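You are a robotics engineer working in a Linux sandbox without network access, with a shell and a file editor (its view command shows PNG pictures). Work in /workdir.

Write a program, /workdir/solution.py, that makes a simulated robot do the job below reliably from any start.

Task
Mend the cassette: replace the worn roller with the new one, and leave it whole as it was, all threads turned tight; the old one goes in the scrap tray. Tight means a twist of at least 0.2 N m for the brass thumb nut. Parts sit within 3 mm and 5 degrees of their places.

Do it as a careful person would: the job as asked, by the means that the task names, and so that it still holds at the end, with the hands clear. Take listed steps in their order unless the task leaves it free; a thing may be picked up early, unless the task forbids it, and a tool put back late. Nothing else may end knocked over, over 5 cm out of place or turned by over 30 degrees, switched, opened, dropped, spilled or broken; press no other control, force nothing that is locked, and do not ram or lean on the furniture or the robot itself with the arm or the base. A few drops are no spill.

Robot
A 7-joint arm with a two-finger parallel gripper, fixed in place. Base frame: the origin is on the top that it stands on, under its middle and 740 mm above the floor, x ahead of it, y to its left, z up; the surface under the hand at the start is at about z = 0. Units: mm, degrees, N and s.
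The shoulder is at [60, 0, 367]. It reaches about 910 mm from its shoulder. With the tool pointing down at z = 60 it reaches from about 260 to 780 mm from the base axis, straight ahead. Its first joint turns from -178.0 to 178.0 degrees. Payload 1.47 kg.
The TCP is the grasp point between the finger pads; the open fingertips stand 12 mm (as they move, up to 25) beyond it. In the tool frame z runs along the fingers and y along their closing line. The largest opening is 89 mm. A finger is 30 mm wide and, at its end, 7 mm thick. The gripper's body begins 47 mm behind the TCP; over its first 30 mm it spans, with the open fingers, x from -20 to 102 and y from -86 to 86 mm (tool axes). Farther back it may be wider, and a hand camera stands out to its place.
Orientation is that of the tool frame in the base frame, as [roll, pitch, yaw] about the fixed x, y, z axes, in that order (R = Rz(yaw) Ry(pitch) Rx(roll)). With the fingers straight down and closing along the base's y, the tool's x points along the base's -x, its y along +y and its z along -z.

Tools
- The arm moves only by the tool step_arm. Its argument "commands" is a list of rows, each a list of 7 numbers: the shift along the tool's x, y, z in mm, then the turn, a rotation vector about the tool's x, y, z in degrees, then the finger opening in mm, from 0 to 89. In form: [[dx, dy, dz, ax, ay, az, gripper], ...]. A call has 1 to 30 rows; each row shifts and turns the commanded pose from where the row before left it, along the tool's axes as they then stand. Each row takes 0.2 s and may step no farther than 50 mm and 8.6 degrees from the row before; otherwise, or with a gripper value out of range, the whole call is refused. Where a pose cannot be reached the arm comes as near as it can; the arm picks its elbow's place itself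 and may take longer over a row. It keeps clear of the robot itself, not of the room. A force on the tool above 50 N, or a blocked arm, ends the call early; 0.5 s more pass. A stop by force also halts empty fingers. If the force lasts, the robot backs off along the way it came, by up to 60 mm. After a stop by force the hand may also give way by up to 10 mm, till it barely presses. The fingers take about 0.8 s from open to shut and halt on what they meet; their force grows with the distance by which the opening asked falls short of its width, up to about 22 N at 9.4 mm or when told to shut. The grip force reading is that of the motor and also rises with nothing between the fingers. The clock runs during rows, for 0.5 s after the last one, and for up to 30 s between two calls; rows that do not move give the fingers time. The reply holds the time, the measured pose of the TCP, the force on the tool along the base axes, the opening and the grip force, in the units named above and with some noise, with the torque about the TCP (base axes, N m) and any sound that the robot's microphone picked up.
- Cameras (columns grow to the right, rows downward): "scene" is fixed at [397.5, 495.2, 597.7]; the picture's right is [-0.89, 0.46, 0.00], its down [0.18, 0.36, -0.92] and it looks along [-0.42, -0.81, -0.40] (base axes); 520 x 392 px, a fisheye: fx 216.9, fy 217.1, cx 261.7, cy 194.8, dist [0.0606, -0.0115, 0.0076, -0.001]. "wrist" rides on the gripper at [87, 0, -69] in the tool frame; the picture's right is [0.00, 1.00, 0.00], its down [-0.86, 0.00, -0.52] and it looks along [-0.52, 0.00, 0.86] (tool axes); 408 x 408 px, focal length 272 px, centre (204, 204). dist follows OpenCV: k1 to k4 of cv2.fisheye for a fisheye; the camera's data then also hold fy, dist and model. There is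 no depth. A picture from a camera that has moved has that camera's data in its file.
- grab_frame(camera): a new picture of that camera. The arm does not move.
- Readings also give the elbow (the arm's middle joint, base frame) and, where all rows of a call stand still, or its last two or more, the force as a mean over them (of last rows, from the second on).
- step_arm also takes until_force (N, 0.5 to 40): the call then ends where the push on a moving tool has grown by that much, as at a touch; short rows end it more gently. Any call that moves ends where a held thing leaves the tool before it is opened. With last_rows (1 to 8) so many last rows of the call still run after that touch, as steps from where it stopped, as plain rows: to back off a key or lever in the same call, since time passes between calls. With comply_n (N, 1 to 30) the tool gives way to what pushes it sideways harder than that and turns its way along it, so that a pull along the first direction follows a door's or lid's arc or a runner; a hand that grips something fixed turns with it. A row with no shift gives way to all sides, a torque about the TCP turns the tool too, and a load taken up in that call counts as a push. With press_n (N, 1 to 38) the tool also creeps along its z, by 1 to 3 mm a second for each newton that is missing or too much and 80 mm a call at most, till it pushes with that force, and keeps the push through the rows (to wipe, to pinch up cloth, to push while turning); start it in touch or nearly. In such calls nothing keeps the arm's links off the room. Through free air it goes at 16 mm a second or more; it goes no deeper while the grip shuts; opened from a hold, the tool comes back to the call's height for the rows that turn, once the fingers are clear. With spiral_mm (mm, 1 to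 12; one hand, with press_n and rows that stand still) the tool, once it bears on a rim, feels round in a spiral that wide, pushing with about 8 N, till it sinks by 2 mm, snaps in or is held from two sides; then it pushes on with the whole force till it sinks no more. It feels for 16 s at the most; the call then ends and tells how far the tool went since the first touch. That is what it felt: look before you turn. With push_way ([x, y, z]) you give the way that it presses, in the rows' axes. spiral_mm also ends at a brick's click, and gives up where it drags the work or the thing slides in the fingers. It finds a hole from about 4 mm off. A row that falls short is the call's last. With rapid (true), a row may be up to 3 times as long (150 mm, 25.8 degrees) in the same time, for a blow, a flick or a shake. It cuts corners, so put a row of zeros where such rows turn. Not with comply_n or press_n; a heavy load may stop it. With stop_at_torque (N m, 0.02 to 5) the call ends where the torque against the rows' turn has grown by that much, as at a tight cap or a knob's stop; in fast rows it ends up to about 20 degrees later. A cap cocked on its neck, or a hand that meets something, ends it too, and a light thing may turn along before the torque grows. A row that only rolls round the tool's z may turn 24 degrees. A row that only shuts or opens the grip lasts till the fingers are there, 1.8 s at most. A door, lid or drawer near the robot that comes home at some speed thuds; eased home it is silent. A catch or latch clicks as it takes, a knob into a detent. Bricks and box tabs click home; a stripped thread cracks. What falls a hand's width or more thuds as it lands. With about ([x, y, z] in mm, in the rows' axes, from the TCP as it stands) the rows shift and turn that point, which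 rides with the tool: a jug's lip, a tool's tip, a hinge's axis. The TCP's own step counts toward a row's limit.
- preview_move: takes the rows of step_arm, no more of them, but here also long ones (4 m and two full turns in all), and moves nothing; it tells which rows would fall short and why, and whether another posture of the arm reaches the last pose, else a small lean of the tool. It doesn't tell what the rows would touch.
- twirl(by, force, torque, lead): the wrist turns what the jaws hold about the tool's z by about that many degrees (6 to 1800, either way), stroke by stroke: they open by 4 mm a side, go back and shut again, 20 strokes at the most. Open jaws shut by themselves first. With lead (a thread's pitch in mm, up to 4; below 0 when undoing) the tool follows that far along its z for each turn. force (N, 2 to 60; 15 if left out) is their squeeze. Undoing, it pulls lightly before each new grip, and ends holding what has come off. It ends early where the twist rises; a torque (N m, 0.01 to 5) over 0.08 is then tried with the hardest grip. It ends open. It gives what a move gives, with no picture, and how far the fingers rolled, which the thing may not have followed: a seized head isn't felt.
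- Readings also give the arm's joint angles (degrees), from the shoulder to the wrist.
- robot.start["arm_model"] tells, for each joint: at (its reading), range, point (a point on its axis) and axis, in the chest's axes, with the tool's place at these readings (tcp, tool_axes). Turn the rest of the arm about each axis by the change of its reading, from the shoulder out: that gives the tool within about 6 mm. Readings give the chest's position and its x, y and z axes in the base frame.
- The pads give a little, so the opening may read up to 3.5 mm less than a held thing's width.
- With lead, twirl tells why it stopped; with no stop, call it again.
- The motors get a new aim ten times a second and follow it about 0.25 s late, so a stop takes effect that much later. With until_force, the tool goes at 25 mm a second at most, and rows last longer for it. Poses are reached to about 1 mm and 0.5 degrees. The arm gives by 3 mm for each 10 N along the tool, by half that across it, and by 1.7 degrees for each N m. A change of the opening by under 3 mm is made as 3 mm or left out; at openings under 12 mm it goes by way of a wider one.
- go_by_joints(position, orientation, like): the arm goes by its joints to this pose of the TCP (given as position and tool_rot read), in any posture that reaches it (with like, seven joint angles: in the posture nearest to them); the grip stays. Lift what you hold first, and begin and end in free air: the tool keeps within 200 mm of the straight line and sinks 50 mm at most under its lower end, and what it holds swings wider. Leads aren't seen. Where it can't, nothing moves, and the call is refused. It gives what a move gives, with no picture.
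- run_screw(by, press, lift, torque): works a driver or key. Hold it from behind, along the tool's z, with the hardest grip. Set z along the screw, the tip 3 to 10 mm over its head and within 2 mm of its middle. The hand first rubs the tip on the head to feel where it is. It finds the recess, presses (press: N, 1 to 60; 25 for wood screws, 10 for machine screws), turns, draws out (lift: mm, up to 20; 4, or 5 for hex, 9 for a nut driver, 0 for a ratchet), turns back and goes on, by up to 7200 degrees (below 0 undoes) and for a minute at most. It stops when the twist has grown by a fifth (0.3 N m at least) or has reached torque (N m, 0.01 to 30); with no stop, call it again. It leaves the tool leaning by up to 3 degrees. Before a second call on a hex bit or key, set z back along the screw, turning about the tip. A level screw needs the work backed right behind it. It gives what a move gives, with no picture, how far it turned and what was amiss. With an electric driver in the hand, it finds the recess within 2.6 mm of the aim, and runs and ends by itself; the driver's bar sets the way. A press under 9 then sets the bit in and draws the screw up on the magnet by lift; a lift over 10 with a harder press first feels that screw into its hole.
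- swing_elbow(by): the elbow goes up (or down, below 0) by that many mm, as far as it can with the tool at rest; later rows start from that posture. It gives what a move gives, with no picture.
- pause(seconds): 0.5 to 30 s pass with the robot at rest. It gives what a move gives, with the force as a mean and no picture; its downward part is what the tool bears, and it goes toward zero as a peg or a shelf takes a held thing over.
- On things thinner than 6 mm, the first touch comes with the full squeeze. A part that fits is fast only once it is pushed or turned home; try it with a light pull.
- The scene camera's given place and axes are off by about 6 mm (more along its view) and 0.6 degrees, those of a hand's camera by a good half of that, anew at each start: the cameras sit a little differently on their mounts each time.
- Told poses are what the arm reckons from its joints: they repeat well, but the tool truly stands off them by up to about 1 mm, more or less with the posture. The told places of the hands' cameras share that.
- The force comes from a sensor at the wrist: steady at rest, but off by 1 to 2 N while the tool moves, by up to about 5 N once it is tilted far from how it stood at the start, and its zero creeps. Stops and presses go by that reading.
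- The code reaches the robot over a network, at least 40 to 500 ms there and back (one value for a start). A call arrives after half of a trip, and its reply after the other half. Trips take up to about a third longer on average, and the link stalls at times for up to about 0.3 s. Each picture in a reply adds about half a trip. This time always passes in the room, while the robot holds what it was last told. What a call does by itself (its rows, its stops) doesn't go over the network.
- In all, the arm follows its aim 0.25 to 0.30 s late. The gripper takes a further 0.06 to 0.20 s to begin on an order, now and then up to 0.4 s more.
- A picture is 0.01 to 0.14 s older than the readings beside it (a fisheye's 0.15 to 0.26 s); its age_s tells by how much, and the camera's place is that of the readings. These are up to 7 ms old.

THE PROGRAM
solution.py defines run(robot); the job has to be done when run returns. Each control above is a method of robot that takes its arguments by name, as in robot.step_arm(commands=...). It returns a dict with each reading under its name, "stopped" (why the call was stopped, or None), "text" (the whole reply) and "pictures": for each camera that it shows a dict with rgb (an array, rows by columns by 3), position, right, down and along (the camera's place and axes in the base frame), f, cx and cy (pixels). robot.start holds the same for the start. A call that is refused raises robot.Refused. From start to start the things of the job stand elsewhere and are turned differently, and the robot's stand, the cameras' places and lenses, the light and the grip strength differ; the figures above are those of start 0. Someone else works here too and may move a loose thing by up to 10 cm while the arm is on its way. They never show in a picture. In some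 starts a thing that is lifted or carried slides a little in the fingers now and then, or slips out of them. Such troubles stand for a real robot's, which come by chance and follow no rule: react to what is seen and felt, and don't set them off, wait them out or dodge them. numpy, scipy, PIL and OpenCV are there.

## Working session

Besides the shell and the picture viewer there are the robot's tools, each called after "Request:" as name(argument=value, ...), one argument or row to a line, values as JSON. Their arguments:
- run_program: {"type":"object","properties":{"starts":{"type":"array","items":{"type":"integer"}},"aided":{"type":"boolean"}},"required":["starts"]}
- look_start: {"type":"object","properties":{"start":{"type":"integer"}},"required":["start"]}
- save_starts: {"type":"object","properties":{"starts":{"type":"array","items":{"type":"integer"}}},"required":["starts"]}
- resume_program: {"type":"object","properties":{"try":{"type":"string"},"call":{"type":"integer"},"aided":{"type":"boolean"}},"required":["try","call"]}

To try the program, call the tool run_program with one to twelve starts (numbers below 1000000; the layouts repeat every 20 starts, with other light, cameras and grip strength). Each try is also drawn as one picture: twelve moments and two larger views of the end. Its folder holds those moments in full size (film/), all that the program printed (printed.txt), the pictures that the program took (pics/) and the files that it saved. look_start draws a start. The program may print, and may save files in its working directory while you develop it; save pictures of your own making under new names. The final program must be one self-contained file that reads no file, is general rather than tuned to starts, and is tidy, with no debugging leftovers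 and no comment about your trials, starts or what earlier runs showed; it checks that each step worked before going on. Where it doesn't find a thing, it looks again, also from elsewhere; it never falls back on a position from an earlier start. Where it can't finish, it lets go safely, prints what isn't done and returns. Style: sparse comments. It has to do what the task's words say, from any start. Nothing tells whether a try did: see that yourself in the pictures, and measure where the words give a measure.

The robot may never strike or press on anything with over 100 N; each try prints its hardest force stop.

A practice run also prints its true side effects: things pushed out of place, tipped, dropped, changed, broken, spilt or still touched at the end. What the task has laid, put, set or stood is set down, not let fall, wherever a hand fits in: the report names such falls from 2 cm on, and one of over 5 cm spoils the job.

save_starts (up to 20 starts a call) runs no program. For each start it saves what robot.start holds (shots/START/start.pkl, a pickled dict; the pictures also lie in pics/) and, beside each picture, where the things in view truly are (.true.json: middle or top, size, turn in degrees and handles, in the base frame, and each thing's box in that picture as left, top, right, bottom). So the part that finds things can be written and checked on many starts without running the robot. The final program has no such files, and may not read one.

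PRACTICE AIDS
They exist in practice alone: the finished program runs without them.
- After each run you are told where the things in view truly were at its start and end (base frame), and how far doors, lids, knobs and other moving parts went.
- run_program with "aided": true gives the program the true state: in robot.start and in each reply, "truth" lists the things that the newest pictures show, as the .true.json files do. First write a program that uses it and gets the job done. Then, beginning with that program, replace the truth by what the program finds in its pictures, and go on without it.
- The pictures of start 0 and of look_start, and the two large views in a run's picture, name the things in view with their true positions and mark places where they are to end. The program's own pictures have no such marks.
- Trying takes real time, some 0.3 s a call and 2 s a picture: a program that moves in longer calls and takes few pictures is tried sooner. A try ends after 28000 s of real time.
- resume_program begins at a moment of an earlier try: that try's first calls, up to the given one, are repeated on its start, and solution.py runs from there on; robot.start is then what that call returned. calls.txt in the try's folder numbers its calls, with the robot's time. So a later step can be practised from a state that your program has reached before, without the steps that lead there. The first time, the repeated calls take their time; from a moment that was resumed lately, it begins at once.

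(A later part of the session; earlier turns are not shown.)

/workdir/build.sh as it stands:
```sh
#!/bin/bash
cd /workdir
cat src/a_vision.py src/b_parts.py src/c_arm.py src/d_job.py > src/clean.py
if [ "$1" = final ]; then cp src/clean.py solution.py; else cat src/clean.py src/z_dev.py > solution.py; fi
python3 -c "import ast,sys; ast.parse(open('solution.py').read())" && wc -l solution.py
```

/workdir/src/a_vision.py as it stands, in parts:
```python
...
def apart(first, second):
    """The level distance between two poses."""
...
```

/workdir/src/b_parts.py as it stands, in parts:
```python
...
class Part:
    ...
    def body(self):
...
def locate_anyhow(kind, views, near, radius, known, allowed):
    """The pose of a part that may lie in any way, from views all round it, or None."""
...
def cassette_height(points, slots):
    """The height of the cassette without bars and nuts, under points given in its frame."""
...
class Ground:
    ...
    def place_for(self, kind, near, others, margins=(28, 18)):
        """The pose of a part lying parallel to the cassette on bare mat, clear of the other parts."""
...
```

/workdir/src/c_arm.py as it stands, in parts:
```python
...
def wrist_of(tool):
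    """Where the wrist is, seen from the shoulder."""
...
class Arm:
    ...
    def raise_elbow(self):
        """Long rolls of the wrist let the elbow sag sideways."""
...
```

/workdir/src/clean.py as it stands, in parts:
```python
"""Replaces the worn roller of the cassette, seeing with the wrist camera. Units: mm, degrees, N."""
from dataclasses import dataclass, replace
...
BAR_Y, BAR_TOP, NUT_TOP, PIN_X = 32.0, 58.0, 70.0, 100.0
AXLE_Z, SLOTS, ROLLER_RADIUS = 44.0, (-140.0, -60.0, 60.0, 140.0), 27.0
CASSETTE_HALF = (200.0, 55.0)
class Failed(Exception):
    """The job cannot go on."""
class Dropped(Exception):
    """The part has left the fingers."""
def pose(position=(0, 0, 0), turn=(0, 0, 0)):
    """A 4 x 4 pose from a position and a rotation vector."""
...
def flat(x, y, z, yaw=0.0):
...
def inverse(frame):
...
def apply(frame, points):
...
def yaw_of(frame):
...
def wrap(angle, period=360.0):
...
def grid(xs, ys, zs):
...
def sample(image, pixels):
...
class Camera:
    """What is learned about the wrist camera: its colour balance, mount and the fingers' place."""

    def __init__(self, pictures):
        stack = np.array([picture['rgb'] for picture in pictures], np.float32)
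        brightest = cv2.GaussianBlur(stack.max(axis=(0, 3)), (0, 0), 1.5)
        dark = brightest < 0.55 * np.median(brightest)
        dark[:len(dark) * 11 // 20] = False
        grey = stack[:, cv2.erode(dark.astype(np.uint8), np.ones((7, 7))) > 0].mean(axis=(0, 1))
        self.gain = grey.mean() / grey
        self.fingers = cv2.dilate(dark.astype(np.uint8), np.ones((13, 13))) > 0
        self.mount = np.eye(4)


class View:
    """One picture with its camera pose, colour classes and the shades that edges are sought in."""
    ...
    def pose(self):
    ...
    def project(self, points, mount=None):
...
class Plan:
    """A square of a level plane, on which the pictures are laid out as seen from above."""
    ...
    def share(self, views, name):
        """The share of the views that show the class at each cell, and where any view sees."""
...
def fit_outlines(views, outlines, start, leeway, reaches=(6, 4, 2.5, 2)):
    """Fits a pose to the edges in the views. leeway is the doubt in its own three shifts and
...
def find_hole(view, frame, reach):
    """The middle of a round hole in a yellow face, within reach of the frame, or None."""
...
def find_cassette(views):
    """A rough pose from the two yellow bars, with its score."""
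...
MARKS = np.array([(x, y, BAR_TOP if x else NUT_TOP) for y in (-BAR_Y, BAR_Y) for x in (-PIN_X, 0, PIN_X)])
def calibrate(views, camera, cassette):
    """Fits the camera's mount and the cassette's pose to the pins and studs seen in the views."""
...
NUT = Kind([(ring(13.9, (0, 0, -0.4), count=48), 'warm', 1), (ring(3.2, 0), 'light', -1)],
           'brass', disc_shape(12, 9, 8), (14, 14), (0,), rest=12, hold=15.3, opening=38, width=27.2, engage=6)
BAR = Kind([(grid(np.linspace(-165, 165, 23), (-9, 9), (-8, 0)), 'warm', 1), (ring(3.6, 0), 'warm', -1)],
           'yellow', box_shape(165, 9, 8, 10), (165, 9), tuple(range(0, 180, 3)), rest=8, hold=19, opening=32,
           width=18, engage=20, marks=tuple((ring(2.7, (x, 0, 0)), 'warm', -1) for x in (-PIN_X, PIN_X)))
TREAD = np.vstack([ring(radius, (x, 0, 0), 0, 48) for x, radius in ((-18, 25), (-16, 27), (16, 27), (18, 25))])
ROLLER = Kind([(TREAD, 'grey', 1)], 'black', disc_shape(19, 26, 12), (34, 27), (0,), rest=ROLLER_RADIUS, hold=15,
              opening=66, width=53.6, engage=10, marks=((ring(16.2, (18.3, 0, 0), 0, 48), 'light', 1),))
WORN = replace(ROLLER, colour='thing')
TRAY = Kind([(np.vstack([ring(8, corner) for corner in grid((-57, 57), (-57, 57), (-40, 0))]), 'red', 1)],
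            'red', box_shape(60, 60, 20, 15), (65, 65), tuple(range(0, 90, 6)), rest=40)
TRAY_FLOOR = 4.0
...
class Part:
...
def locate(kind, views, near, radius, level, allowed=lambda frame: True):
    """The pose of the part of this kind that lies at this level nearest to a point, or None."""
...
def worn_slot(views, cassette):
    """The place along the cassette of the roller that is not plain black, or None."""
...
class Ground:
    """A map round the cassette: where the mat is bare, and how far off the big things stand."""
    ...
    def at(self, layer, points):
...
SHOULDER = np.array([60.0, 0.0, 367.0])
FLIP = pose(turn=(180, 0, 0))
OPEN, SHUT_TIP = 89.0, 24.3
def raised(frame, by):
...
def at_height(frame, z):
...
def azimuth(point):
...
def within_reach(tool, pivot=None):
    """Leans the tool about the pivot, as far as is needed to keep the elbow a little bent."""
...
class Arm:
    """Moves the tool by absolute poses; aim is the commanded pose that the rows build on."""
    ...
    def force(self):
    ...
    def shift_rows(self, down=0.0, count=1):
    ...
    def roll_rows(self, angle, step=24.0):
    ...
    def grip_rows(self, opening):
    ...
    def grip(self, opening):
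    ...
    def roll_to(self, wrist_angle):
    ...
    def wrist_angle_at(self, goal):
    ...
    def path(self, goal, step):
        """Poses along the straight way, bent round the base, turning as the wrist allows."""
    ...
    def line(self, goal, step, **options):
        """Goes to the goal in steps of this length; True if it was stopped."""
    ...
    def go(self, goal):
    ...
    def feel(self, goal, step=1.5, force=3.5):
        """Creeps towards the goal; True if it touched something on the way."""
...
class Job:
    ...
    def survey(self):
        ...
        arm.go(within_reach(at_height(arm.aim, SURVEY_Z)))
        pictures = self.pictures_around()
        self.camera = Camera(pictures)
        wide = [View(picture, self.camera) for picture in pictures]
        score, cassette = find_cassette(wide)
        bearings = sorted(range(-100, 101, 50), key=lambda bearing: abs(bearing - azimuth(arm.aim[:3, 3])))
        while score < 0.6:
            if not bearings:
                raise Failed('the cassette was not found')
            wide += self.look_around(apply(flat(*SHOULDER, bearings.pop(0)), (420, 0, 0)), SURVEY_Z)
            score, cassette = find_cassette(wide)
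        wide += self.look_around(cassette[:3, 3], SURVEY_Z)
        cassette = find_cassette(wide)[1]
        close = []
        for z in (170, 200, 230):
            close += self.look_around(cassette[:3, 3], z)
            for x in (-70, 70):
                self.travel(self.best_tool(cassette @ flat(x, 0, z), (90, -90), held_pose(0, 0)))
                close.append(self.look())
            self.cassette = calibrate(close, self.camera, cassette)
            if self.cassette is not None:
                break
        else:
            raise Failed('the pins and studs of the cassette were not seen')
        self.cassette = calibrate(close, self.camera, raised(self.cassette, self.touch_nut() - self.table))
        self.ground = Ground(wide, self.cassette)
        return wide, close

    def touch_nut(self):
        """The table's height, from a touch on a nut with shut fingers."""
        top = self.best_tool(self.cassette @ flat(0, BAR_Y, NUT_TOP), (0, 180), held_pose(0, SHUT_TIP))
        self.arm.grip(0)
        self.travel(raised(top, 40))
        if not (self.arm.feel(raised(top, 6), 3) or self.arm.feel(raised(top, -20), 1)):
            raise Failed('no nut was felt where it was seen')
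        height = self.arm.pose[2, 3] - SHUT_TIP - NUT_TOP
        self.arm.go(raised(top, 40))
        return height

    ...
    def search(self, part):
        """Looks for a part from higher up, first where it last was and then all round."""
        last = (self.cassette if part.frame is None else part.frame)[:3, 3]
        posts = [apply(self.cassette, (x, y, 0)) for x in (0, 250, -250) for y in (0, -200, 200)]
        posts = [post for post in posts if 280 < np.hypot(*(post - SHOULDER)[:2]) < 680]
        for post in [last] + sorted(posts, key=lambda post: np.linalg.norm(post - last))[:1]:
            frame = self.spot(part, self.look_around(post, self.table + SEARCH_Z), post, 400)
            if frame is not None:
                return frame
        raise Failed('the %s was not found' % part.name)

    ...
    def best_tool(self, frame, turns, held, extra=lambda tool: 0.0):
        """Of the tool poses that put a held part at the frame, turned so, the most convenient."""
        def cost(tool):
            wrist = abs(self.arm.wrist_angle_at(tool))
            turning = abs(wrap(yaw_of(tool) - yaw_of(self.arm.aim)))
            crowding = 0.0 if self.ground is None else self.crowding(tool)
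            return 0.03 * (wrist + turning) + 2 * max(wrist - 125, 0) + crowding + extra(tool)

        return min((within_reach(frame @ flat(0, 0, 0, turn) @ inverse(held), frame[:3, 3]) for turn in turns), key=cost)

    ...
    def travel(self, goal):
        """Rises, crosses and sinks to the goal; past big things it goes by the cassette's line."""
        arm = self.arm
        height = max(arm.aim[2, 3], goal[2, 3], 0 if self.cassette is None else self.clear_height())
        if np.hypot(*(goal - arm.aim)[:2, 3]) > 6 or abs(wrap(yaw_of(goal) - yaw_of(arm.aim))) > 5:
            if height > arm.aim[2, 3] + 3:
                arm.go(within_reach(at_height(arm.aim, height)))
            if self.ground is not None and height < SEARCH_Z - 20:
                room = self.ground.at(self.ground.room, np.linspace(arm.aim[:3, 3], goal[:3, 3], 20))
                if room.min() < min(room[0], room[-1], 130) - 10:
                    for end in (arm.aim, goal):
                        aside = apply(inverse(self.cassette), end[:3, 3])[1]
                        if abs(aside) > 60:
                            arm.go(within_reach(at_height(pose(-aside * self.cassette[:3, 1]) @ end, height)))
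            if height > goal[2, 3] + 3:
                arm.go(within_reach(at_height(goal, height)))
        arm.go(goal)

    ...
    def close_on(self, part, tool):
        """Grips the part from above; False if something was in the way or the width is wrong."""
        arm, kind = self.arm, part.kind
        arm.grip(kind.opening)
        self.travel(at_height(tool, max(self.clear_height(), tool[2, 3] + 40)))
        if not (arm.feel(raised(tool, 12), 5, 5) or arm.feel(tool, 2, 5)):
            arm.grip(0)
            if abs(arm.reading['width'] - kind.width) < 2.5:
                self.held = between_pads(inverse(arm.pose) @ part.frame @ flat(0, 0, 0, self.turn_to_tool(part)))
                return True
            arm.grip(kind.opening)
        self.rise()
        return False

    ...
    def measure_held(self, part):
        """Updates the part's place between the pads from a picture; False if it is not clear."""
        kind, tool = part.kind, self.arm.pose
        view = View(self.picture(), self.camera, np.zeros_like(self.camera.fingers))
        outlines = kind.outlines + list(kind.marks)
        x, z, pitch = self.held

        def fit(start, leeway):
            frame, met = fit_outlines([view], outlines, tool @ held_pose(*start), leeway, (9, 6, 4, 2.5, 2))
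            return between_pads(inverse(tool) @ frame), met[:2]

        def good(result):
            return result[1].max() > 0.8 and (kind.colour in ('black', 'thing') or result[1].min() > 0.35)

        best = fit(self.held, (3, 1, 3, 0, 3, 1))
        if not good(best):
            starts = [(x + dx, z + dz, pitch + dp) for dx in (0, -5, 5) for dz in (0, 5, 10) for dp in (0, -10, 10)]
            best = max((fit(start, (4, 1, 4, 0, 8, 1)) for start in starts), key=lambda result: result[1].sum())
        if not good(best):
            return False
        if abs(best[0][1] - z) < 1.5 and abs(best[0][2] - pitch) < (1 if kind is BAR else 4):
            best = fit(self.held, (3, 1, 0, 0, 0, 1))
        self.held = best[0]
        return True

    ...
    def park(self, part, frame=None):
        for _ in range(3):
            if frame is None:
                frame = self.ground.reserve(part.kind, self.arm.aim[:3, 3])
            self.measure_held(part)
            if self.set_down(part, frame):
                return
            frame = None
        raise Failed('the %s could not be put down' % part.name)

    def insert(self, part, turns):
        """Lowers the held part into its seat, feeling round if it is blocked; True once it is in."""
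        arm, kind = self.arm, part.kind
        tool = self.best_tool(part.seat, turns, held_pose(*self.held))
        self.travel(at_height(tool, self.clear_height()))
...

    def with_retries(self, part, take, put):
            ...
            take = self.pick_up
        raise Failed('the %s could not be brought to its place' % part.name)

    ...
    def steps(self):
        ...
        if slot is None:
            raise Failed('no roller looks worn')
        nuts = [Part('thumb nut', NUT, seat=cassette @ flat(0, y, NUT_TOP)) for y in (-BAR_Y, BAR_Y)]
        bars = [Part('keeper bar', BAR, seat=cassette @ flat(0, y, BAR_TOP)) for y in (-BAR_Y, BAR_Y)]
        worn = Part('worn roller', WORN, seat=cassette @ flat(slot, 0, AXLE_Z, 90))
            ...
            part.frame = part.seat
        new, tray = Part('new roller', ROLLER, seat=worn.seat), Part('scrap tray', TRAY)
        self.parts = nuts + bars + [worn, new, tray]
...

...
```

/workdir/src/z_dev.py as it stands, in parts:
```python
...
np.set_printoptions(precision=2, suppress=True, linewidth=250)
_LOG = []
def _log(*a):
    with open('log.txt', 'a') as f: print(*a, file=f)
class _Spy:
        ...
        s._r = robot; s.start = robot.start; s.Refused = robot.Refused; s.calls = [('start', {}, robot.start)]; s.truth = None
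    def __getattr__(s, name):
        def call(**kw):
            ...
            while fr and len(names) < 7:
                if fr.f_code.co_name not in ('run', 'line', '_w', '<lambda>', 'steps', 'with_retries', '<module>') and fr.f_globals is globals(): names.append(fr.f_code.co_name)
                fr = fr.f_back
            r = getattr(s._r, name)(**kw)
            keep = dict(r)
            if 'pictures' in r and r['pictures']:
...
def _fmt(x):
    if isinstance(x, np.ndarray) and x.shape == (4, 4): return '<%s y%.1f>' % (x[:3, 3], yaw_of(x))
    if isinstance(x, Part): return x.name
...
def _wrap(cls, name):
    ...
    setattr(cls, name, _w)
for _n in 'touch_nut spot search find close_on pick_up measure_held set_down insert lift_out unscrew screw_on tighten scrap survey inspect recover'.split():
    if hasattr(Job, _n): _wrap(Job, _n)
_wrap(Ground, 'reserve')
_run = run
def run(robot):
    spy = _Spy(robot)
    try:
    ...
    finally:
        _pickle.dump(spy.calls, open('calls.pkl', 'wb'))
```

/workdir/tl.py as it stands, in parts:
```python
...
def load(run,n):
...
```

```bash
cd /workdir && cat > src/d_job.py <<'E'


SURVEY_Z, SEARCH_Z, NEAR_Z, LOOK_Z, EMPTY_Z = 420.0, 300.0, 200.0, 160.0, 122.0
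OVER_CASSETTE, OVER_WALL, OVER_RIM, LANE_Y = 82.0, 60.0, 49.0, 95.0
HAND = np.array([(110, -25, -70), (110, 25, -70), (60, -50, -70), (60, 50, -70),
                 (0, -88, -60), (0, 88, -60), (-30, 0, -60), (0, 0, -250)])
NUDGES = [(0, 0), (-1.3, 0), (1.3, 0), (0, 1.3), (0, -1.3), (-1.5, 1.5), (1.5, -1.5), (-1.5, -1.5), (1.5, 1.5)]
STROKE, THREAD, THREAD_PITCH, TIGHT = 288.0, 6.0, 1.0, 0.2


def held_pose(x, z, pitch=0.0, roll=0.0):
    """A part's pose in the tool frame."""
    return pose((x, 0, z), (0, pitch, 0)) @ pose(turn=(180 + roll, 0, 0))


def between_pads(kind, frame):
    """The shifts and the pitch that the pads leave to a part given in the tool frame."""
    along = frame[:3, kind.axis]
    pitch = np.degrees(np.arctan2(-along[2], along[0])) - (90 if kind is NUT else 0)
    return frame[0, 3], frame[2, 3], wrap(pitch + 20, 180) - 20


class Job:
    def __init__(self, robot):
        self.robot, self.arm = robot, Arm(robot)
        self.camera = self.cassette = self.ground = self.held = self.slot = self.free_side = None
        self.nuts, self.bars, self.parts, self.places, self.twists = [], [], [], {}, {}
        self.worn, self.new, self.tray = Part('worn roller', WORN), Part('new roller', ROLLER), Part('tray', TRAY)

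    @property
    def table(self):
        return self.cassette[2, 3]

    def local(self, frame):
        return apply(inverse(self.cassette), frame[:3, 3])

    def on_cassette(self, frame, margin=0.0):
        return (np.abs(self.local(frame)[:2]) < np.add(CASSETTE_HALF, margin)).all()

    def others(self, part):
        return [other for other in self.parts if other is not part and other.frame is not None]

    def room_at(self, frame):
        return self.ground.at(self.ground.room, frame[None, :3, 3])[0]

    # Looking

    def picture(self):
        return self.robot.grab_frame(camera='wrist')['pictures']['wrist']

    def look_from(self, tool):
        self.arm.grip(OPEN)
        self.travel(tool)
        return View(self.picture(), self.camera)

    def pictures_around(self):
        pictures = []
        for angle in np.array([135, 45, -45, -135]) * (1 if self.arm.wrist_angle > 0 else -1):
            self.arm.roll_to(angle)
            pictures.append(self.picture())
        return pictures

    def look_around(self, place, z):
        self.arm.grip(OPEN)
        post = flat(*SHOULDER[:2], z, azimuth(place)) @ pose((np.clip(apart(place, pose(SHOULDER)), 270, 720), 0, 0))
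        self.travel(within_reach(post @ flat(0, 0, 0, -np.clip(self.arm.wrist_angle, -100, 100)) @ FLIP))
        return [View(picture, self.camera) for picture in self.pictures_around()]

    def look_along(self, cassette, z):
        return [self.look_from(self.best_tool(cassette @ flat(x, 0, z), (90, -90))) for x in (-70, 70)]

    def survey(self):
        """Finds the cassette and calibrates the camera on it; gives the wide and the close views."""
        arm = self.arm
        arm.grip(OPEN)
        arm.go(within_reach(at_height(arm.aim, SURVEY_Z)))
        pictures = self.pictures_around()
        self.camera = Camera(pictures)
        wide = [View(picture, self.camera) for picture in pictures]
        score, cassette = find_cassette(wide)
        bearings = sorted(range(-100, 101, 50), key=lambda bearing: abs(bearing - azimuth(arm.aim)))
        while score < 0.6:
            if not bearings:
                raise Failed('the cassette was not found')
            wide += self.look_around(flat(*SHOULDER, bearings.pop(0)) @ pose((420, 0, 0)), SURVEY_Z)
            score, cassette = find_cassette(wide)
        wide += self.look_around(cassette, SURVEY_Z)
        cassette = find_cassette(wide)[1]
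        close = []
        for z in (170, 200, 230):
            close += self.look_around(cassette, z) + self.look_along(cassette, z)
            self.cassette = calibrate(close, self.camera, cassette)
            if self.cassette is not None:
                self.cassette = calibrate(close, self.camera, at_height(self.cassette, self.touch_nut()))
            if self.cassette is not None:
                return wide, close
        raise Failed('the pins and studs of the cassette were not seen')

    def touch_nut(self):
        """The table's height, from a touch on a nut with shut fingers."""
        top = self.best_tool(self.cassette @ flat(0, BAR_Y, NUT_TOP + SHUT_TIP), (0, 180))
        self.arm.grip(0)
        self.travel(raised(top, 40))
        if not (self.arm.feel(raised(top, 6), 3) or self.arm.feel(raised(top, -20), 1)):
            raise Failed('no nut was felt where it was seen')
        height = self.arm.pose[2, 3] - SHUT_TIP - NUT_TOP
        self.arm.go(raised(top, 40))
        return height

    def no_other(self, part, frame):
        return all(np.linalg.norm((frame - other.frame)[:3, 3]) > 12 for other in self.others(part))

    def spot(self, part, views, near, radius):
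        """The part's pose if it lies flat on the table."""
        return locate(part.kind, views, at_height(near, self.table), radius,
                      lambda frame: not self.on_cassette(frame) and self.no_other(part, frame))

    def sight(self, part, views, near):
        """The part's pose however it lies."""
        if part.kind is TRAY:
            return self.spot(part, views, near, 300)
        known = [other.body for other in self.others(part)]
        return locate_anyhow(part.kind, views, at_height(near, self.table), 150 + part.kind.half[0], known,
                             lambda frame: self.room_at(frame) > -25 and self.no_other(part, frame))

    def search(self, part):
        """Looks for a part from higher up, first where it last was and then all round."""
        last = self.cassette if part.frame is None else part.frame
        posts = [self.cassette @ flat(x, y, 0) for x in (0, 220, -220, 440, -440) for y in (0, -180, 180, -360, 360)]
        posts = [post for post in posts if 230 < apart(post, pose(SHOULDER)) < 740 and self.room_at(post) > 0]
        for post in [last] + sorted(posts, key=lambda post: apart(post, last)):
            views = self.look_around(post, self.table + SEARCH_Z)
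            frame = self.spot(part, views, post, 400)
            if frame is None:
                frame = self.sight(part, views, post)
            if frame is not None:
                return frame
        raise Failed('the %s was not found' % part.name)

    def lies_flat(self, part):
        top = part.body[:, 2].max() - self.table
        return abs(top - 2 * part.kind.rest) < 2.5 and not self.on_cassette(part.frame)

    def find(self, part):
        """Updates the part's pose from close by and gives the last view, or None if it is not there."""
        for _ in range(5):
            expected, frame = part.frame, None
            if self.lies_flat(part):
                z = self.table + (220 if part.kind is TRAY else LOOK_Z)
                views = [self.look_from(within_reach(at_height(self.plan_grip(part)[0], z)))]
                frame = self.spot(part, views, expected, 150)
            if frame is None:
                views = self.look_around(expected, self.table + (NEAR_Z if self.room_at(expected) > 70 else SEARCH_Z))
                frame = self.sight(part, views, expected)
            if frame is None:
                return None
            part.frame = frame
            if apart(frame, expected) < (20 if len(views) == 1 else 60):
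                return views[-1]
        return None

    # Moving

    def crowding(self, tool):
        """How near the hand comes to the big things and, where it is low, to the cassette."""
        if self.ground is None:
            return 0.0
        points = apply(tool, HAND)
        low = points[:, 2] < self.table + 105
        return (np.maximum(40 - self.ground.at(self.ground.room, points), 0).sum()
                + np.maximum(-self.ground.at(self.ground.from_cassette, points), 0)[low].sum() * 0.2)

    def inconvenience(self, tool):
        wrist = abs(self.arm.wrist_angle_at(tool))
        turning = abs(wrap(yaw_of(tool) - yaw_of(self.arm.aim)))
        stretch = abs(np.hypot(*wrist_of(tool)[:2]) - 400)
        return 0.03 * (wrist + turning) + 2 * max(wrist - 125, 0) + 0.2 * stretch + self.crowding(tool)

    def best_tool(self, frame, turns, held=FLIP):
        """Of the tool poses that put a held part at the frame, turned so, the most convenient."""
        tools = [frame @ flat(0, 0, 0, turn) @ inverse(held) for turn in turns]
        return within_reach(min(tools, key=self.inconvenience), frame)

    def hang(self, tool):
        """How far the load reaches below the TCP."""
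        return tool[2, 3] - apply(tool @ held_pose(*self.held), self.arm.load.kind.body)[:, 2].min()

    def clear_height(self, goal):
        """The least height for the way to the goal. Rollers pass low over the wall at their slot."""
        arm = self.arm
        if arm.load is None:
            return self.table + EMPTY_Z
        way = np.linspace(self.local(arm.aim), self.local(goal), 30)[:, :2]
        over = (np.abs(way) < np.add(CASSETTE_HALF, 30)).all(axis=1) & (np.abs(way[:, 0] - self.slot) > 12)
        low = arm.load.kind.body is TREAD and not over.any()
        return self.table + (OVER_WALL if low else OVER_CASSETTE) + self.hang(arm.aim)

    def above(self, goal):
        return within_reach(at_height(goal, self.clear_height(goal)))

    def travel(self, goal):
        """Rises, crosses and sinks to the goal; past big things it goes by the cassette's line."""
        arm = self.arm
        height = max(arm.aim[2, 3], goal[2, 3], 0 if self.cassette is None else self.clear_height(goal))
        if apart(goal, arm.aim) > 6 or abs(wrap(yaw_of(goal) - yaw_of(arm.aim))) > 5:
            if height > arm.aim[2, 3] + 3:
                arm.go(within_reach(at_height(arm.aim, height)))
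            if arm.load is None:
                arm.raise_elbow()
            if height < SEARCH_Z - 20 and self.is_tight(goal):
                height = max(height, self.clear_height(self.cassette @ flat(-self.slot, 0, 0)))
                arm.go(within_reach(at_height(arm.aim, height)))
                for end in (arm.aim, goal):
                    if abs(self.local(end)[1]) > 60:
                        arm.go(within_reach(at_height(pose(-self.local(end)[1] * self.cassette[:3, 1]) @ end, height)))
            if height > goal[2, 3] + 3:
                arm.go(within_reach(at_height(goal, height)))
        arm.go(goal)

    def is_tight(self, goal):
        """Whether the straight way takes the hand nearer to big things than it is at either end."""
        if self.ground is None:
            return False
        room = [self.ground.at(self.ground.room, apply(tool, HAND)).min()
                for tool in [self.arm.aim] + self.arm.path(goal, 20)]
        return min(room) < min(room[0], room[-1], 20) - 10

    def rise(self):
        """Draws back along the fingers."""
        aim = self.arm.aim
        self.arm.go(aim @ pose((0, 0, max(self.clear_height(aim) - aim[2, 3], 0) / aim[2, 2])))

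    # Picking up

    def heights(self, part, points):
        """The height of what is known to stand at these points, the part itself apart."""
        slots = [slot for slot in SLOTS if slot != self.slot]
        heights = self.table + cassette_height(apply(inverse(self.cassette), points), slots)
        for other in self.others(part):
            offsets = apply(inverse(flat(*other.frame[:3, 3], yaw_of(other.frame))), points)[:, :2]
            heights[(np.abs(offsets) < other.kind.half).all(axis=1)] = other.body[:, 2].max()
        return heights

    def plan_grip(self, part, view=None):
        """The best tool pose and opening to take the part from above as it lies."""
        kind, frame = part.kind, part.frame
        along = frame[:3, kind.axis]
        headings = np.degrees(np.arctan2(along[1], along[0])) + np.array([0, 180])
        if abs(along[2]) > 0.96:
            headings = yaw_of(self.cassette) + np.arange(0, 360, 15)
        shifts = np.array([0, 1, -1, 2, -2]) * (30 if kind is BAR else 4)

        def cost(option):
            tool, opening, shift = option
            feet = apply(tool, grid((-15, -5, 5, 15), np.add.outer((-opening / 2 - 8, opening / 2), (0, 4, 8)).ravel(), 0))
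            blocked = max(self.heights(part, feet).max() - (tool[2, 3] - SHUT_TIP), 0)
            unknown = 0.0
            if view is not None and self.lies_flat(part):
                feet[:, 2] = self.table + 4
                unknown = sample(view.mask['thing'], view.project(feet)[None]).sum()
            camera_down = between_pads(kind, inverse(tool) @ frame)[2] > 20
            return (60 * min(blocked, 12) + 4 * unknown + 150 * camera_down + 25 * (shift != 0) + 0.5 * abs(shift)
                    - 5 * opening + self.inconvenience(tool))

        options = []
        for heading in headings:
            for shift in shifts:
                middle = frame @ pose((shift, 0, 0)) if kind is BAR else flat(*frame[:3, 3], heading) @ pose((shift, 0, 0))
                tool = flat(*middle[:3, 3], heading) @ inverse(held_pose(0, kind.hold))
                options += [(tool, kind.width + slack, shift) for slack in (12, 5)]
        tool, opening, _ = min(options, key=cost)
        return within_reach(tool, frame), opening

    def close_on(self, part, tool, opening):
        """Grips the part from above; False if something was in the way or the width is wrong."""
        arm, kind = self.arm, part.kind
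        arm.grip(opening)
        self.travel(within_reach(at_height(tool, max(self.table + EMPTY_Z, tool[2, 3] + 30))))
        if arm.feel(raised(tool, 12), 5, 5) or arm.feel(tool, 2, 5):
            arm.go(raised(arm.aim, 1))
        if arm.aim[2, 3] - tool[2, 3] < min(kind.rest, 6):
            arm.grip(0)
            width = arm.reading['width']
            x, z, pitch = between_pads(kind, inverse(arm.pose) @ part.frame)
            if abs(width - kind.width) < 2.5:
                self.held = x, z, pitch, 0.0
                return True
            if abs(width - 2 * kind.rest) < 2.5:
                self.held = x, z, pitch * (kind is BAR), 90.0
                return True
            arm.grip(opening)
        self.rise()
        return False

    def lift(self, part):
        """Lifts the gripped part; lets it be and gives False if it is caught on something."""
        arm, start = self.arm, self.arm.aim.copy()
        arm.load, arm.load_width = part, arm.reading['width']
        caught = self.on_cassette(part.frame, 30) and arm.feel(raised(start, part.kind.engage + 4), 3, 10)
        if caught:
            arm.feel(start)
            self.let_go()
        else:
            self.rise()
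        return not caught

    def take_from_seat(self, part):
        if part.kind is NUT:
            return self.unscrew(part)
        tool = self.best_tool(raised(part.seat, part.kind.hold), (0, 180))
        return self.close_on(part, tool, part.kind.width + 12) and self.lift(part)

    def pick_up(self, part):
        """Takes the part from wherever it is. One that was lost over its seat may have fallen in."""
        felt = False
        for _ in range(8):
            if part.frame is part.seat:
                if self.take_from_seat(part):
                    return
                part.frame, felt = part.seat.copy(), True
                continue
            view = self.find(part)
            if view is None:
                part.frame = part.seat if apart(part.frame, part.seat) < 45 and not felt else self.search(part)
            elif self.close_on(part, *self.plan_grip(part, view)) and self.lift(part):
                return
        raise Failed('the %s could not be picked up' % part.name)

    def held_well(self, part):
        return (np.abs(np.subtract(self.held, (0, part.kind.hold, 0, 0))) < (*part.kind.play, 1)).all()

    def measure_held(self, part):
        """Updates the part's place between the pads from a picture; False if it is not clear."""
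        kind, tool = part.kind, self.arm.pose
        x, z, pitch, roll = self.held
        if roll or abs(pitch) > 25 or abs(x) > 20:
            return False
        view = View(self.picture(), self.camera, np.zeros_like(self.camera.fingers))
        outlines = kind.outlines + list(kind.marks)

        def fit(start, leeway):
            frame, met = fit_outlines([view], outlines, tool @ held_pose(*start), leeway, (9, 6, 4, 2.5, 2))
            return between_pads(kind, inverse(tool) @ frame), met

        def good(met):
            return met[1] > 0.8 if kind.body is TREAD else met[0] > 0.4 and met[1] > 0.35 and met.sum() > 1.4

        held, met = fit(self.held, (3, 1, 3, 0, 3, 1))
        if not good(met):
            starts = [(x + dx, z + dz, pitch + dp) for dx in (0, -5, 5) for dz in (0, 5, 10) for dp in (0, -10, 10)]
            held, met = max((fit(start, (4, 1, 4, 0, 8, 1)) for start in starts), key=lambda result: result[1].sum())
        if not good(met):
            return False
        if abs(held[1] - z) < 1.5 and abs(held[2] - pitch) < (1 if kind is BAR else 4):
            held = fit(self.held, (3, 1, 0, 0, 0, 1))[0]
        self.held = (*held, 0.0)
        return True

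    # Putting

    def let_go(self):
        self.arm.load = None
        self.arm.grip(self.arm.load_width + 11)
        self.rise()

    def lower(self, part, tool, floor):
        """Lowers the part until it rests on the floor and lets go; False if something is in the way."""
        arm = self.arm
        tool = at_height(tool, floor + self.hang(tool))
        touched = arm.feel(raised(tool, 15), 5) or arm.feel(raised(tool, -10))
        if not touched or arm.pose[2, 3] - tool[2, 3] > 7:
            self.rise()
            return False
        rests = arm.pose @ held_pose(*self.held)
        part.frame = flat(*rests[:2, 3], floor + part.kind.rest, yaw_of(rests))
        self.let_go()
        return True

    def free_place(self, part, near, avoid=()):
        reserved = [Part(other.name, other.kind, frame) for other, frame in self.places.items() if other is not part]
        return self.ground.place_for(part.kind, near, self.others(part) + reserved + list(avoid))

    def park(self, part):
        """Sets the part down on bare mat. One that is held askew is tipped so that it falls flat."""
        blocked = []
        for _ in range(3):
            if blocked or part not in self.places:
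                self.places[part] = self.free_place(part, self.arm.aim, blocked)
            self.measure_held(part)
            x, z, pitch, roll = self.held
            turns = (0, 180) if part.kind is BAR else range(0, 360, 30)
            tool = self.best_tool(self.places[part], turns, held_pose(x, z, np.clip(pitch, -38, 15), min(roll, 35)))
            self.travel(self.above(tool))
            if self.lower(part, tool, self.table):
                return True
            blocked.append(Part(part.name, part.kind, self.places[part]))
        raise Failed('the %s could not be put down' % part.name)

    def insert(self, part):
        """Lowers the held part into its seat, feeling round if it is blocked; True once it is in."""
        arm, kind = self.arm, part.kind
        if not self.held_well(part):
            return False
        tool = self.best_tool(part.seat, range(0, 360, 30) if kind is NUT else (0, 180), held_pose(*self.held))
        seat = flat(*part.seat[:2, 3], part.seat[2, 3] + THREAD * (kind is NUT), yaw_of(tool))
        aside = self.local(arm.aim)[1]
        gate = pose(np.copysign(LANE_Y, aside) * self.cassette[:3, 1]) @ tool
        if kind is ROLLER and abs(aside) > LANE_Y - 10 and self.crowding(self.above(gate)) < 40 and not self.is_tight(gate):
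            self.travel(self.above(gate))
        self.travel(self.above(tool))
        for dx, dy in NUDGES:
            if not (self.measure_held(part) and self.held_well(part)):
                break
            trial = seat @ pose((dx, dy, 0)) @ inverse(held_pose(*self.held))
            arm.go(raised(trial, kind.engage + 4))
            arm.feel(raised(trial, -3), 1.2, 4)
            if arm.pose[2, 3] - trial[2, 3] < 2.5:
                part.frame = part.seat
                return True
            arm.go(at_height(arm.aim, trial[2, 3] + kind.engage + 4))
        self.rise()
        return False

    def seat(self, part):
        done = self.insert(part)
        if done:
            self.let_go()
        return done

    def lay_in_tray(self, roller):
        """Takes the roller round by the cassette's free side and sets it down in the tray."""
        arm = self.arm
        self.measure_held(roller)
        x, z, _, _ = self.held
        tool = self.best_tool(self.tray.frame, range(0, 360, 90), held_pose(x, z))
        for frame in (arm.aim, tool):
            shift = self.free_side * LANE_Y - self.local(frame)[1]
            if shift * self.free_side > 0:
                self.travel(self.above(pose(shift * self.cassette[:3, 1]) @ frame))
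        if apart(tool, arm.aim) > 150:
            self.travel(self.above(tool))
        arm.go(at_height(tool, self.table + OVER_RIM + self.hang(tool)))
        return self.lower(roller, tool, self.table + TRAY_FLOOR)

    def attempt(self, part, put):
        """Picks the part up and puts it; False if it had to be parked instead or slipped out."""
        arm = self.arm
        try:
            self.pick_up(part)
            if put(part):
                return True
            self.park(part)
        except Dropped:
            part.frame = raised(arm.pose @ held_pose(*self.held), 10)
            self.let_go()
        return False

    def bring(self, part, put):
        if not any(self.attempt(part, put) for _ in range(8)):
            raise Failed('the %s could not be brought to its place' % part.name)

    # Threads

    def centre_on(self, nut, height):
        """Sets the open fingers round the nut on its stud; False if something is in the way."""
        self.arm.grip(NUT.width + 11)
        self.arm.raise_elbow()
        tool = flat(*nut.seat[:2, 3], nut.seat[2, 3] + height + NUT.hold, yaw_of(self.arm.aim)) @ FLIP
        return not self.arm.feel(tool, 2, 6)

    def has_nut(self):
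        return abs(self.arm.reading['width'] - NUT.width) < 3

    def unscrew(self, nut):
        """Undoes the nut, with a light pull after each stroke, and lifts it off; False if it is not there."""
        arm, height = self.arm, 0.0
        arm.grip(NUT.width + 11)
        self.travel(self.above(self.best_tool(nut.seat, range(0, 360, 30))))
        for _ in range(16):
            if not self.centre_on(nut, height):
                break
            unloaded = arm.force[2]
            rows = arm.roll_rows(STROKE / 2 - arm.wrist_angle) + arm.grip_rows(0) + arm.roll_rows(-STROKE)
            arm.run(rows + arm.shift_rows(-3.2) + arm.shift_rows(0, 2))
            if not self.has_nut():
                break
            height = min(height + THREAD_PITCH * STROKE / 360, THREAD + 0.4)
            self.held = (0.0, NUT.hold + height - THREAD, 0.0, 0.0)
            if arm.force[2] - unloaded > -3.5:
                if self.lift(nut):
                    return True
            else:
                arm.run(arm.shift_rows(arm.aim[2, 3] - nut.seat[2, 3] - NUT.hold - height) + arm.grip_rows(NUT.width + 11))
        arm.grip(NUT.width + 11)
        self.rise()
        return False

    def screw_on(self, nut):
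        """Starts the held nut on its stud, runs it down and tightens it; False if it does not run true."""
        arm, height, tries = self.arm, THREAD, 0
        if not self.insert(nut):
            return False
        arm.load, self.twists[nut] = None, 0.0
        for _ in range(16):
            self.centre_on(nut, height)
            arm.roll_to(-STROKE / 2)
            stopped = arm.run(arm.grip_rows(0) + arm.shift_rows(1.0) + arm.roll_rows(STROKE, 12), stop_at_torque=0.1)
            if not self.has_nut():
                raise Dropped()
            height = max(height - THREAD_PITCH * STROKE / 360, 0.0)
            if stopped:
                self.twists[nut] = max(self.twists[nut], self.tighten(nut, height))
                tries += 1
            if self.twists[nut] > TIGHT + 0.04:
                break
        self.let_go()
        if tries and height < 2:
            return True
        self.pick_up(nut)
        return False

    def tighten(self, nut, height):
        """Turns in small steps and gives the greatest twist; it comes in waves as the pads creep."""
        arm = self.arm
        self.centre_on(nut, height)
        arm.roll_to(np.clip(arm.wrist_angle, -100, 60))
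        unloaded, peak = arm.reading['moment'][2], 0.0
        arm.grip(0)
        for _ in range(36):
            arm.run(arm.roll_rows(2))
            peak = max(peak, arm.reading['moment'][2] - unloaded)
            if peak > TIGHT + 0.08:
                break
        return peak

    # The steps

    def look_over(self):
        wide, close = self.survey()
        cassette = self.cassette
        self.ground = Ground(wide, cassette)
        self.slot = worn_slot(close, cassette)
        if self.slot is None:
            raise Failed('no roller looks worn')
        self.free_side = max((1, -1), key=lambda side: self.room_at(cassette @ flat(0, side * 130, 0)))
        for y in (self.free_side * BAR_Y, -self.free_side * BAR_Y):
            self.nuts.append(Part('thumb nut', NUT, seat=cassette @ flat(0, y, NUT_TOP - NUT.rest)))
            self.bars.append(Part('keeper bar', BAR, seat=cassette @ flat(0, y, BAR_TOP - BAR.rest)))
        self.worn.seat = self.new.seat = cassette @ flat(self.slot, 0, AXLE_Z, 90)
        self.parts = self.nuts + self.bars + [self.worn]
        for part in self.parts:
            part.frame = part.seat
        for part in (self.new, self.tray):
            part.frame = self.spot(part, wide, cassette, 550)
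            if part.frame is None:
                part.frame = self.search(part)
            self.parts.append(part)
        for part in self.bars[::-1] + self.nuts:
            self.places[part] = self.free_place(part, cassette @ flat(0, self.free_side * BAR_Y, 0))

    def take_off(self, parts):
        for part in parts:
            self.bring(part, self.park)

    def put_on(self, parts, put):
        for part in parts[::-1]:
            self.bring(part, put)
            self.places.pop(part, None)

    def tray_is_filled(self):
        for _ in range(3):
            view = self.find(self.tray)
            if view is not None:
                inside = Plan(at_height(self.tray.frame, self.table + TRAY_FLOOR + ROLLER_RADIUS), 46, 2.0)
                return inside.share([view], 'plain')[0].mean() > 0.1
            self.tray.frame = self.search(self.tray)
        raise Failed('the tray was not found')

    def scrap(self):
        for _ in range(8):
            if self.tray_is_filled() and self.worn.frame is not self.worn.seat:
                self.parts.remove(self.worn)
                return
            self.attempt(self.worn, self.lay_in_tray)
        raise Failed('the worn roller could not be brought to the tray')

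    def inspect(self):
        views = self.look_along(self.cassette, NEAR_Z)
        if min(self.twists.values()) < TIGHT:
            raise Failed('a thumb nut took a twist of only %.2f N m' % min(self.twists.values()))
        if not all(any(find_hole(view, self.cassette @ pose(mark), 3) is not None for view in views) for mark in MARKS):
            raise Failed('a bar or nut does not look seated')
        if worn_slot(views, self.cassette) is not None:
            raise Failed('the rollers do not look alike')

    def steps(self):
        return [('find the parts', self.look_over),
                ('take off the thumb nuts', lambda: self.take_off(self.nuts)),
                ('take off the keeper bars', lambda: self.take_off(self.bars)),
                ('put the worn roller in the tray', self.scrap),
                ('put in the new roller', lambda: self.put_on([self.new], self.seat)),
                ('put back the keeper bars', lambda: self.put_on(self.bars, self.seat)),
                ('screw on the thumb nuts', lambda: self.put_on(self.nuts, self.screw_on)),
                ('check the cassette', self.inspect)]

    def withdraw(self):
        """Puts down what is still held, on bare mat or else right there, and takes the hand clear."""
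        arm = self.arm
        if arm.load is not None:
            try:
                self.park(arm.load)
            except (Failed, Dropped, self.robot.Refused):
                arm.load = None
                arm.feel(at_height(arm.aim, self.table), 4)
        arm.grip(max(arm.opening, min(arm.reading['width'] + 11, OPEN)))
        arm.line(within_reach(at_height(arm.aim, max(arm.aim[2, 3], NEAR_Z))), 25)


def run(robot):
    job = Job(robot)
    steps = job.steps()
    try:
        while steps:
            steps[0][1]()
            steps.pop(0)
        print('Done. Twists: %.2f and %.2f N m.' % tuple(job.twists.values()))
    except (Failed, robot.Refused) as error:
        print('Stopped: %s. Not done: %s.' % (error, '; '.join(name for name, _ in steps)))
    job.withdraw()
E
python3 - <<'E'
p='/workdir/src/z_dev.py'; s=open(p).read()
s=s.replace("'touch_nut spot search find close_on pick_up measure_held set_down insert lift_out unscrew screw_on tighten scrap survey inspect recover'","'touch_nut spot sight search close_on lift measure_held lower insert unscrew screw_on tighten attempt tray_is_filled free_place inspect drag'").replace("_wrap(Ground, 'reserve')\n","")
s=s.replace("'steps', 'with_retries', '<module>')","'steps', 'bring', 'attempt', '<genexpr>', '<listcomp>', 'take_off', 'put_on', '<module>')")
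s=s.replace("return '<%s y%.1f>' % (x[:3, 3], yaw_of(x))","return '<%s y%.1f X%s Z%s>' % (x[:3, 3].round(1), yaw_of(x), x[:3, 0], x[:3, 2]) if x[2, 2] < 0.999 and x[2, 2] > -0.999 else '<%s y%.1f>' % (x[:3, 3].round(1), yaw_of(x))")
s=s.replace('''            r = getattr(s._r, name)(**kw)
''','''            r = s.inject(name, kw) or getattr(s._r, name)(**kw)
''')
s=s.replace('''    def __getattr__(s, name):''','''        s.job = None; s.budget = None; s.count = {}; s.rng = np.random.default_rng(int(robot.start['pictures']['wrist']['rgb'].sum()) + _SEED)
    def inject(s, name, kw):
        arm = s.job.arm if s.job else None
        if not _INJECT or arm is None or name != 'step_arm': return None
        if arm.load is None:
            s.budget = None; return None
        if s.budget is None:
            key = (arm.load, s.job.phase); n = s.count.get(key, 0)
            p = _INJECT.get(arm.load.name.split()[-1], 0) if n == 0 else 0
            s.count[key] = n + 1
            s.budget = (s.rng.uniform(5, 130) if s.job.phase == 'off' or s.rng.random() < 0.3 else -s.rng.uniform(3, 110)) if s.rng.random() < p else 1e9
        rows = kw['commands']; frame = arm.aim.copy()
        for k, row in enumerate(rows):
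            before = frame; frame = frame @ pose(row[:3], row[3:6]); length = np.linalg.norm(row[:3])
            if s.budget >= 0:
                hit = s.budget < length; part = s.budget / max(length, 1e-9); s.budget -= length
            else:
                d0, d1 = (np.linalg.norm((f @ held_pose(*s.job.held))[:3, 3] - arm.load.seat[:3, 3]) - 12 for f in (before, frame))
                hit = d1 < -s.budget; part = np.clip((d0 + s.budget) / max(d0 - d1, 1e-9), 0, 1)
            if hit:
                s.budget = 1e9; w = min(arm.load_width + 8, 89)
                k2 = max(k - 1, 0)
                new = rows[:k2] + [r[:6] + [w] for r in rows[k2:k + 2]] + [[0] * 6 + [w]] * 2
                s._r.step_arm(commands=new[:30], **({'until_force': kw['until_force']} if 'until_force' in kw else {}))
                r = dict(s._r.step_arm(commands=[[0, 0, -12, 0, 0, 0, w], [0] * 6 + [w]]))
                r['width'] = 0.0; r['stopped'] = 'INJECTED drop'; kw.pop('until_force', None)
                _log('INJECT', arm.load.name, s.job.phase, 'at', s.job.local(before @ held_pose(*s.job.held)).round() * (1, s.job.free_side, 1))
                arm.doubt = 1; s.force_told = True
                return r
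    def __getattr__(s, name):''')
s=s.replace("_LOG = []","_LOG = []\n_INJECT = {}\n_SEED = 0")
s=s.replace('''_run = run
''','''_init = Job.__init__
def _init2(self, robot):
    _init(self, robot); robot.job = self; self.phase = 'off'
Job.__init__ = _init2
_put_on = Job.put_on
def _put_on2(self, *a):
    self.phase = 'on'; return _put_on(self, *a)
Job.put_on = _put_on2
_arun = Arm.run
def _arun2(self, *a, **k):
    try: return _arun(self, *a, **k)
    except Dropped:
        if self.reading['stopped'] == 'INJECTED drop': self.aim = self.pose
        raise
Arm.run = _arun2
_sight = Job.sight
def _sight2(self, part, views, near):
    r = _sight(self, part, views, near)
    T = [t for t in (self.robot.truth or []) if 'centre' in t and t['name'].split()[-1] == part.name.split()[-1] and (t['name'] == 'worn roller') == (part.kind is WORN)]
    T = [t for t in T if self.no_other(part, pose(t['centre'])) and not (t['name'] == 'roller' and abs(t['centre'][2] - 44) < 1 and abs(self.local(pose(t['centre']))[0] - self.slot) > 20)]
    _log('SIGHT', len(self.robot.calls) - 1, part.name, 'truth', [((self.local(pose(t['centre'])) * (1, self.free_side, 1)).round().tolist(), round(wrap(t['yaw'] - yaw_of(self.cassette))), t['tilt']) for t in T], 'err', None if r is None else min([(r[:3, 3] - t['centre']).round(1).tolist() for t in T] or [[]], key=np.linalg.norm))
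    _SIGHTS.append(dict(n=len(self.robot.calls) - 1, name=part.name, near=near, truth=T, mount=self.camera.mount, cassette=self.cassette, slot=self.slot, others=[(o.name, o.frame) for o in self.others(part)], room=self.ground.room.astype(np.float16)))
    return r
_SIGHTS = []
Job.sight = _sight2
_run = run
''')
s=s.replace("        _pickle.dump(spy.calls, open('calls.pkl', 'wb'))","        _pickle.dump(spy.calls, open('calls.pkl', 'wb')); _pickle.dump(_SIGHTS, open('sights.pkl', 'wb'))")
open(p,'w').write(s)
E
./build.sh && python3 -m pyflakes src/clean.py 2>&1 | head
```

```text
1421 solution.py
python3.13: No module named pyflakes
```

Request:
run_program(
  starts=[2,5,6,10],
  aided=true,
)

```text
start 2: the program ran to its end; ended at 493 s after 302 calls; force stops 0; side effects: none; picture: runs/016_start2/film.png
truly, at the start (base frame, mm): roller middle [537.0, 283.0, 44.0], turned -135.0 degrees; roller middle [481.0, 226.0, 44.0], turned -135.0 degrees; roller middle [417.0, -76.0, 27.0], turned 37.0 degrees; roller middle [339.0, 85.0, 44.0], turned -135.0 degrees; keeper bar middle [416.0, 206.0, 54.0], turned -135.0 degrees; keeper bar middle [461.0, 161.0, 54.0], turned -135.0 degrees; brass thumb nut middle [416.0, 206.0, 64.0], turned -135.0 degrees; brass thumb nut middle [461.0, 161.0, 64.0], turned -135.0 degrees; worn roller middle [396.0, 141.0, 44.0], turned -135.0 degrees; scrap tray top [636.0, 410.0, 4.0], turned -135.0 degrees; leaflet middle [652.0, 30.0, 133.0], turned -131.0 degrees; scrap tray middle [636.0, 410.0, 20.0], turned -135.0 degrees; roller stand middle [205.0, 7.0, 20.0], turned -135.0 degrees
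truly, at the end (base frame, mm): roller middle [537.0, 283.0, 44.0], turned -135.0 degrees; roller middle [481.0, 226.0, 44.0], turned -135.0 degrees; roller middle [417.0, -76.0, 27.0], turned 37.0 degrees; roller middle [339.0, 85.0, 44.0], turned -135.0 degrees; keeper bar middle [319.0, 304.0, 4.0], turned -135.0 degrees; keeper bar middle [354.0, 268.0, 4.0], turned -135.0 degrees; brass thumb nut middle [279.0, 343.0, 6.0], turned -14.0 degrees; brass thumb nut middle [237.0, 301.0, 6.0], turned -74.0 degrees; worn roller middle [635.0, 407.0, 31.0], turned -135.0 degrees; scrap tray top [637.0, 410.0, 4.0], turned -135.0 degrees; leaflet middle [652.0, 30.0, 133.0], turned -131.0 degrees; roller stand middle [205.0, 7.0, 20.0], turned -135.0 degrees; scrap tray middle [637.0, 410.0, 20.0], turned -135.0 degrees
Stopped: the tray was not found. Not done: put the worn roller in the tray; put in the new roller; put back the keeper bars; screw on the thumb nuts; check the cassette.

start 5: the program ran to its end; ended at 192 s after 94 calls; force stops 0; side effects: none; picture: runs/016_start5/film.png
truly, at the start (base frame, mm): roller middle [280.0, 480.0, 44.0], turned -90.0 degrees; roller middle [280.0, 400.0, 44.0], turned -90.0 degrees; roller middle [380.0, 356.0, 27.0], turned 173.0 degrees; roller middle [280.0, 200.0, 44.0], turned -90.0 degrees; keeper bar middle [248.0, 340.0, 54.0], turned -90.0 degrees; keeper bar middle [312.0, 340.0, 54.0], turned -90.0 degrees; brass thumb nut middle [248.0, 340.0, 64.0], turned -90.0 degrees; brass thumb nut middle [312.0, 340.0, 64.0], turned -90.0 degrees; worn roller middle [280.0, 280.0, 44.0], turned -90.0 degrees; scrap tray top [260.0, 640.0, 4.0], turned -90.0 degrees
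truly, at the end (base frame, mm): roller middle [280.0, 400.0, 44.0], turned -90.0 degrees; roller middle [280.0, 200.0, 44.0], turned -90.0 degrees; keeper bar middle [248.0, 340.0, 54.0], turned -90.0 degrees; brass thumb nut middle [54.0, 346.0, 6.0], turned -43.0 degrees; scrap tray top [260.0, 640.0, 4.0], turned -90.0 degrees; roller stand middle [240.0, 50.0, 20.0], turned -90.0 degrees; scrap tray middle [260.0, 640.0, 20.0], turned -90.0 degrees
Stopped: the arm could not get where it had to. Not done: take off the thumb nuts; take off the keeper bars; put the worn roller in the tray; put in the new roller; put back the keeper bars; screw on the thumb nuts; check the cassette.

start 6: the program ran to its end; ended at 490 s after 269 calls; force stops 0; side effects: none; picture: runs/016_start6/film.png
truly, at the start (base frame, mm): roller middle [220.0, 330.0, 44.0], turned 0.0 degrees; roller middle [300.0, 330.0, 44.0], turned 0.0 degrees; roller middle [546.0, 444.0, 27.0], turned -134.0 degrees; roller middle [500.0, 330.0, 44.0], turned 0.0 degrees; keeper bar middle [360.0, 298.0, 54.0], turned 0.0 degrees; keeper bar middle [360.0, 362.0, 54.0], turned 0.0 degrees; brass thumb nut middle [360.0, 298.0, 64.0], turned 0.0 degrees; brass thumb nut middle [360.0, 362.0, 64.0], turned 0.0 degrees; worn roller middle [420.0, 330.0, 44.0], turned 0.0 degrees; scrap tray top [60.0, 310.0, 4.0], turned 0.0 degrees; scrap tray middle [60.0, 310.0, 20.0], turned 0.0 degrees; leaflet middle [240.0, 555.0, 133.0], turned 17.0 degrees
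truly, at the end (base frame, mm): 
Stopped: the keeper bar could not be picked up. Not done: take off the keeper bars; put the worn roller in the tray; put in the new roller; put back the keeper bars; screw on the thumb nuts; check the cassette.

start 10: the program ran to its end; ended at 345 s after 165 calls; force stops 1, the hardest at 65 N; side effects: none; picture: runs/016_start10/film.png
truly, at the start (base frame, mm): roller middle [220.0, 330.0, 44.0], turned 0.0 degrees; roller middle [300.0, 330.0, 44.0], turned 0.0 degrees; roller middle [658.0, 433.0, 27.0], turned 95.0 degrees; roller middle [500.0, 330.0, 44.0], turned 0.0 degrees; keeper bar middle [360.0, 298.0, 54.0], turned 0.0 degrees; keeper bar middle [360.0, 362.0, 54.0], turned 0.0 degrees; brass thumb nut middle [360.0, 298.0, 64.0], turned 0.0 degrees; brass thumb nut middle [360.0, 362.0, 64.0], turned 0.0 degrees; worn roller middle [420.0, 330.0, 44.0], turned 0.0 degrees; scrap tray top [60.0, 310.0, 4.0], turned 0.0 degrees; scrap tray middle [60.0, 310.0, 20.0], turned 0.0 degrees; leaflet middle [405.0, 574.0, 133.0], turned 9.0 degrees
truly, at the end (base frame, mm): roller middle [220.0, 330.0, 44.0], turned 0.0 degrees; roller middle [300.0, 330.0, 44.0], turned 0.0 degrees; roller middle [658.0, 433.0, 27.0], turned 95.0 degrees; roller middle [500.0, 330.0, 44.0], turned 0.0 degrees; keeper bar middle [360.0, 161.0, 4.0], turned 0.0 degrees; keeper bar middle [360.0, 210.0, 4.0], turned 0.0 degrees; worn roller middle [-82.0, 382.0, 27.0], turned 46.0 degrees; scrap tray top [60.0, 310.0, 4.0], turned 0.0 degrees; scrap tray middle [60.0, 310.0, 20.0], turned 0.0 degrees
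Stopped: the arm could not get where it had to. Not done: put the worn roller in the tray; put in the new roller; put back the keeper bars; screw on the thumb nuts; check the cassette.
```

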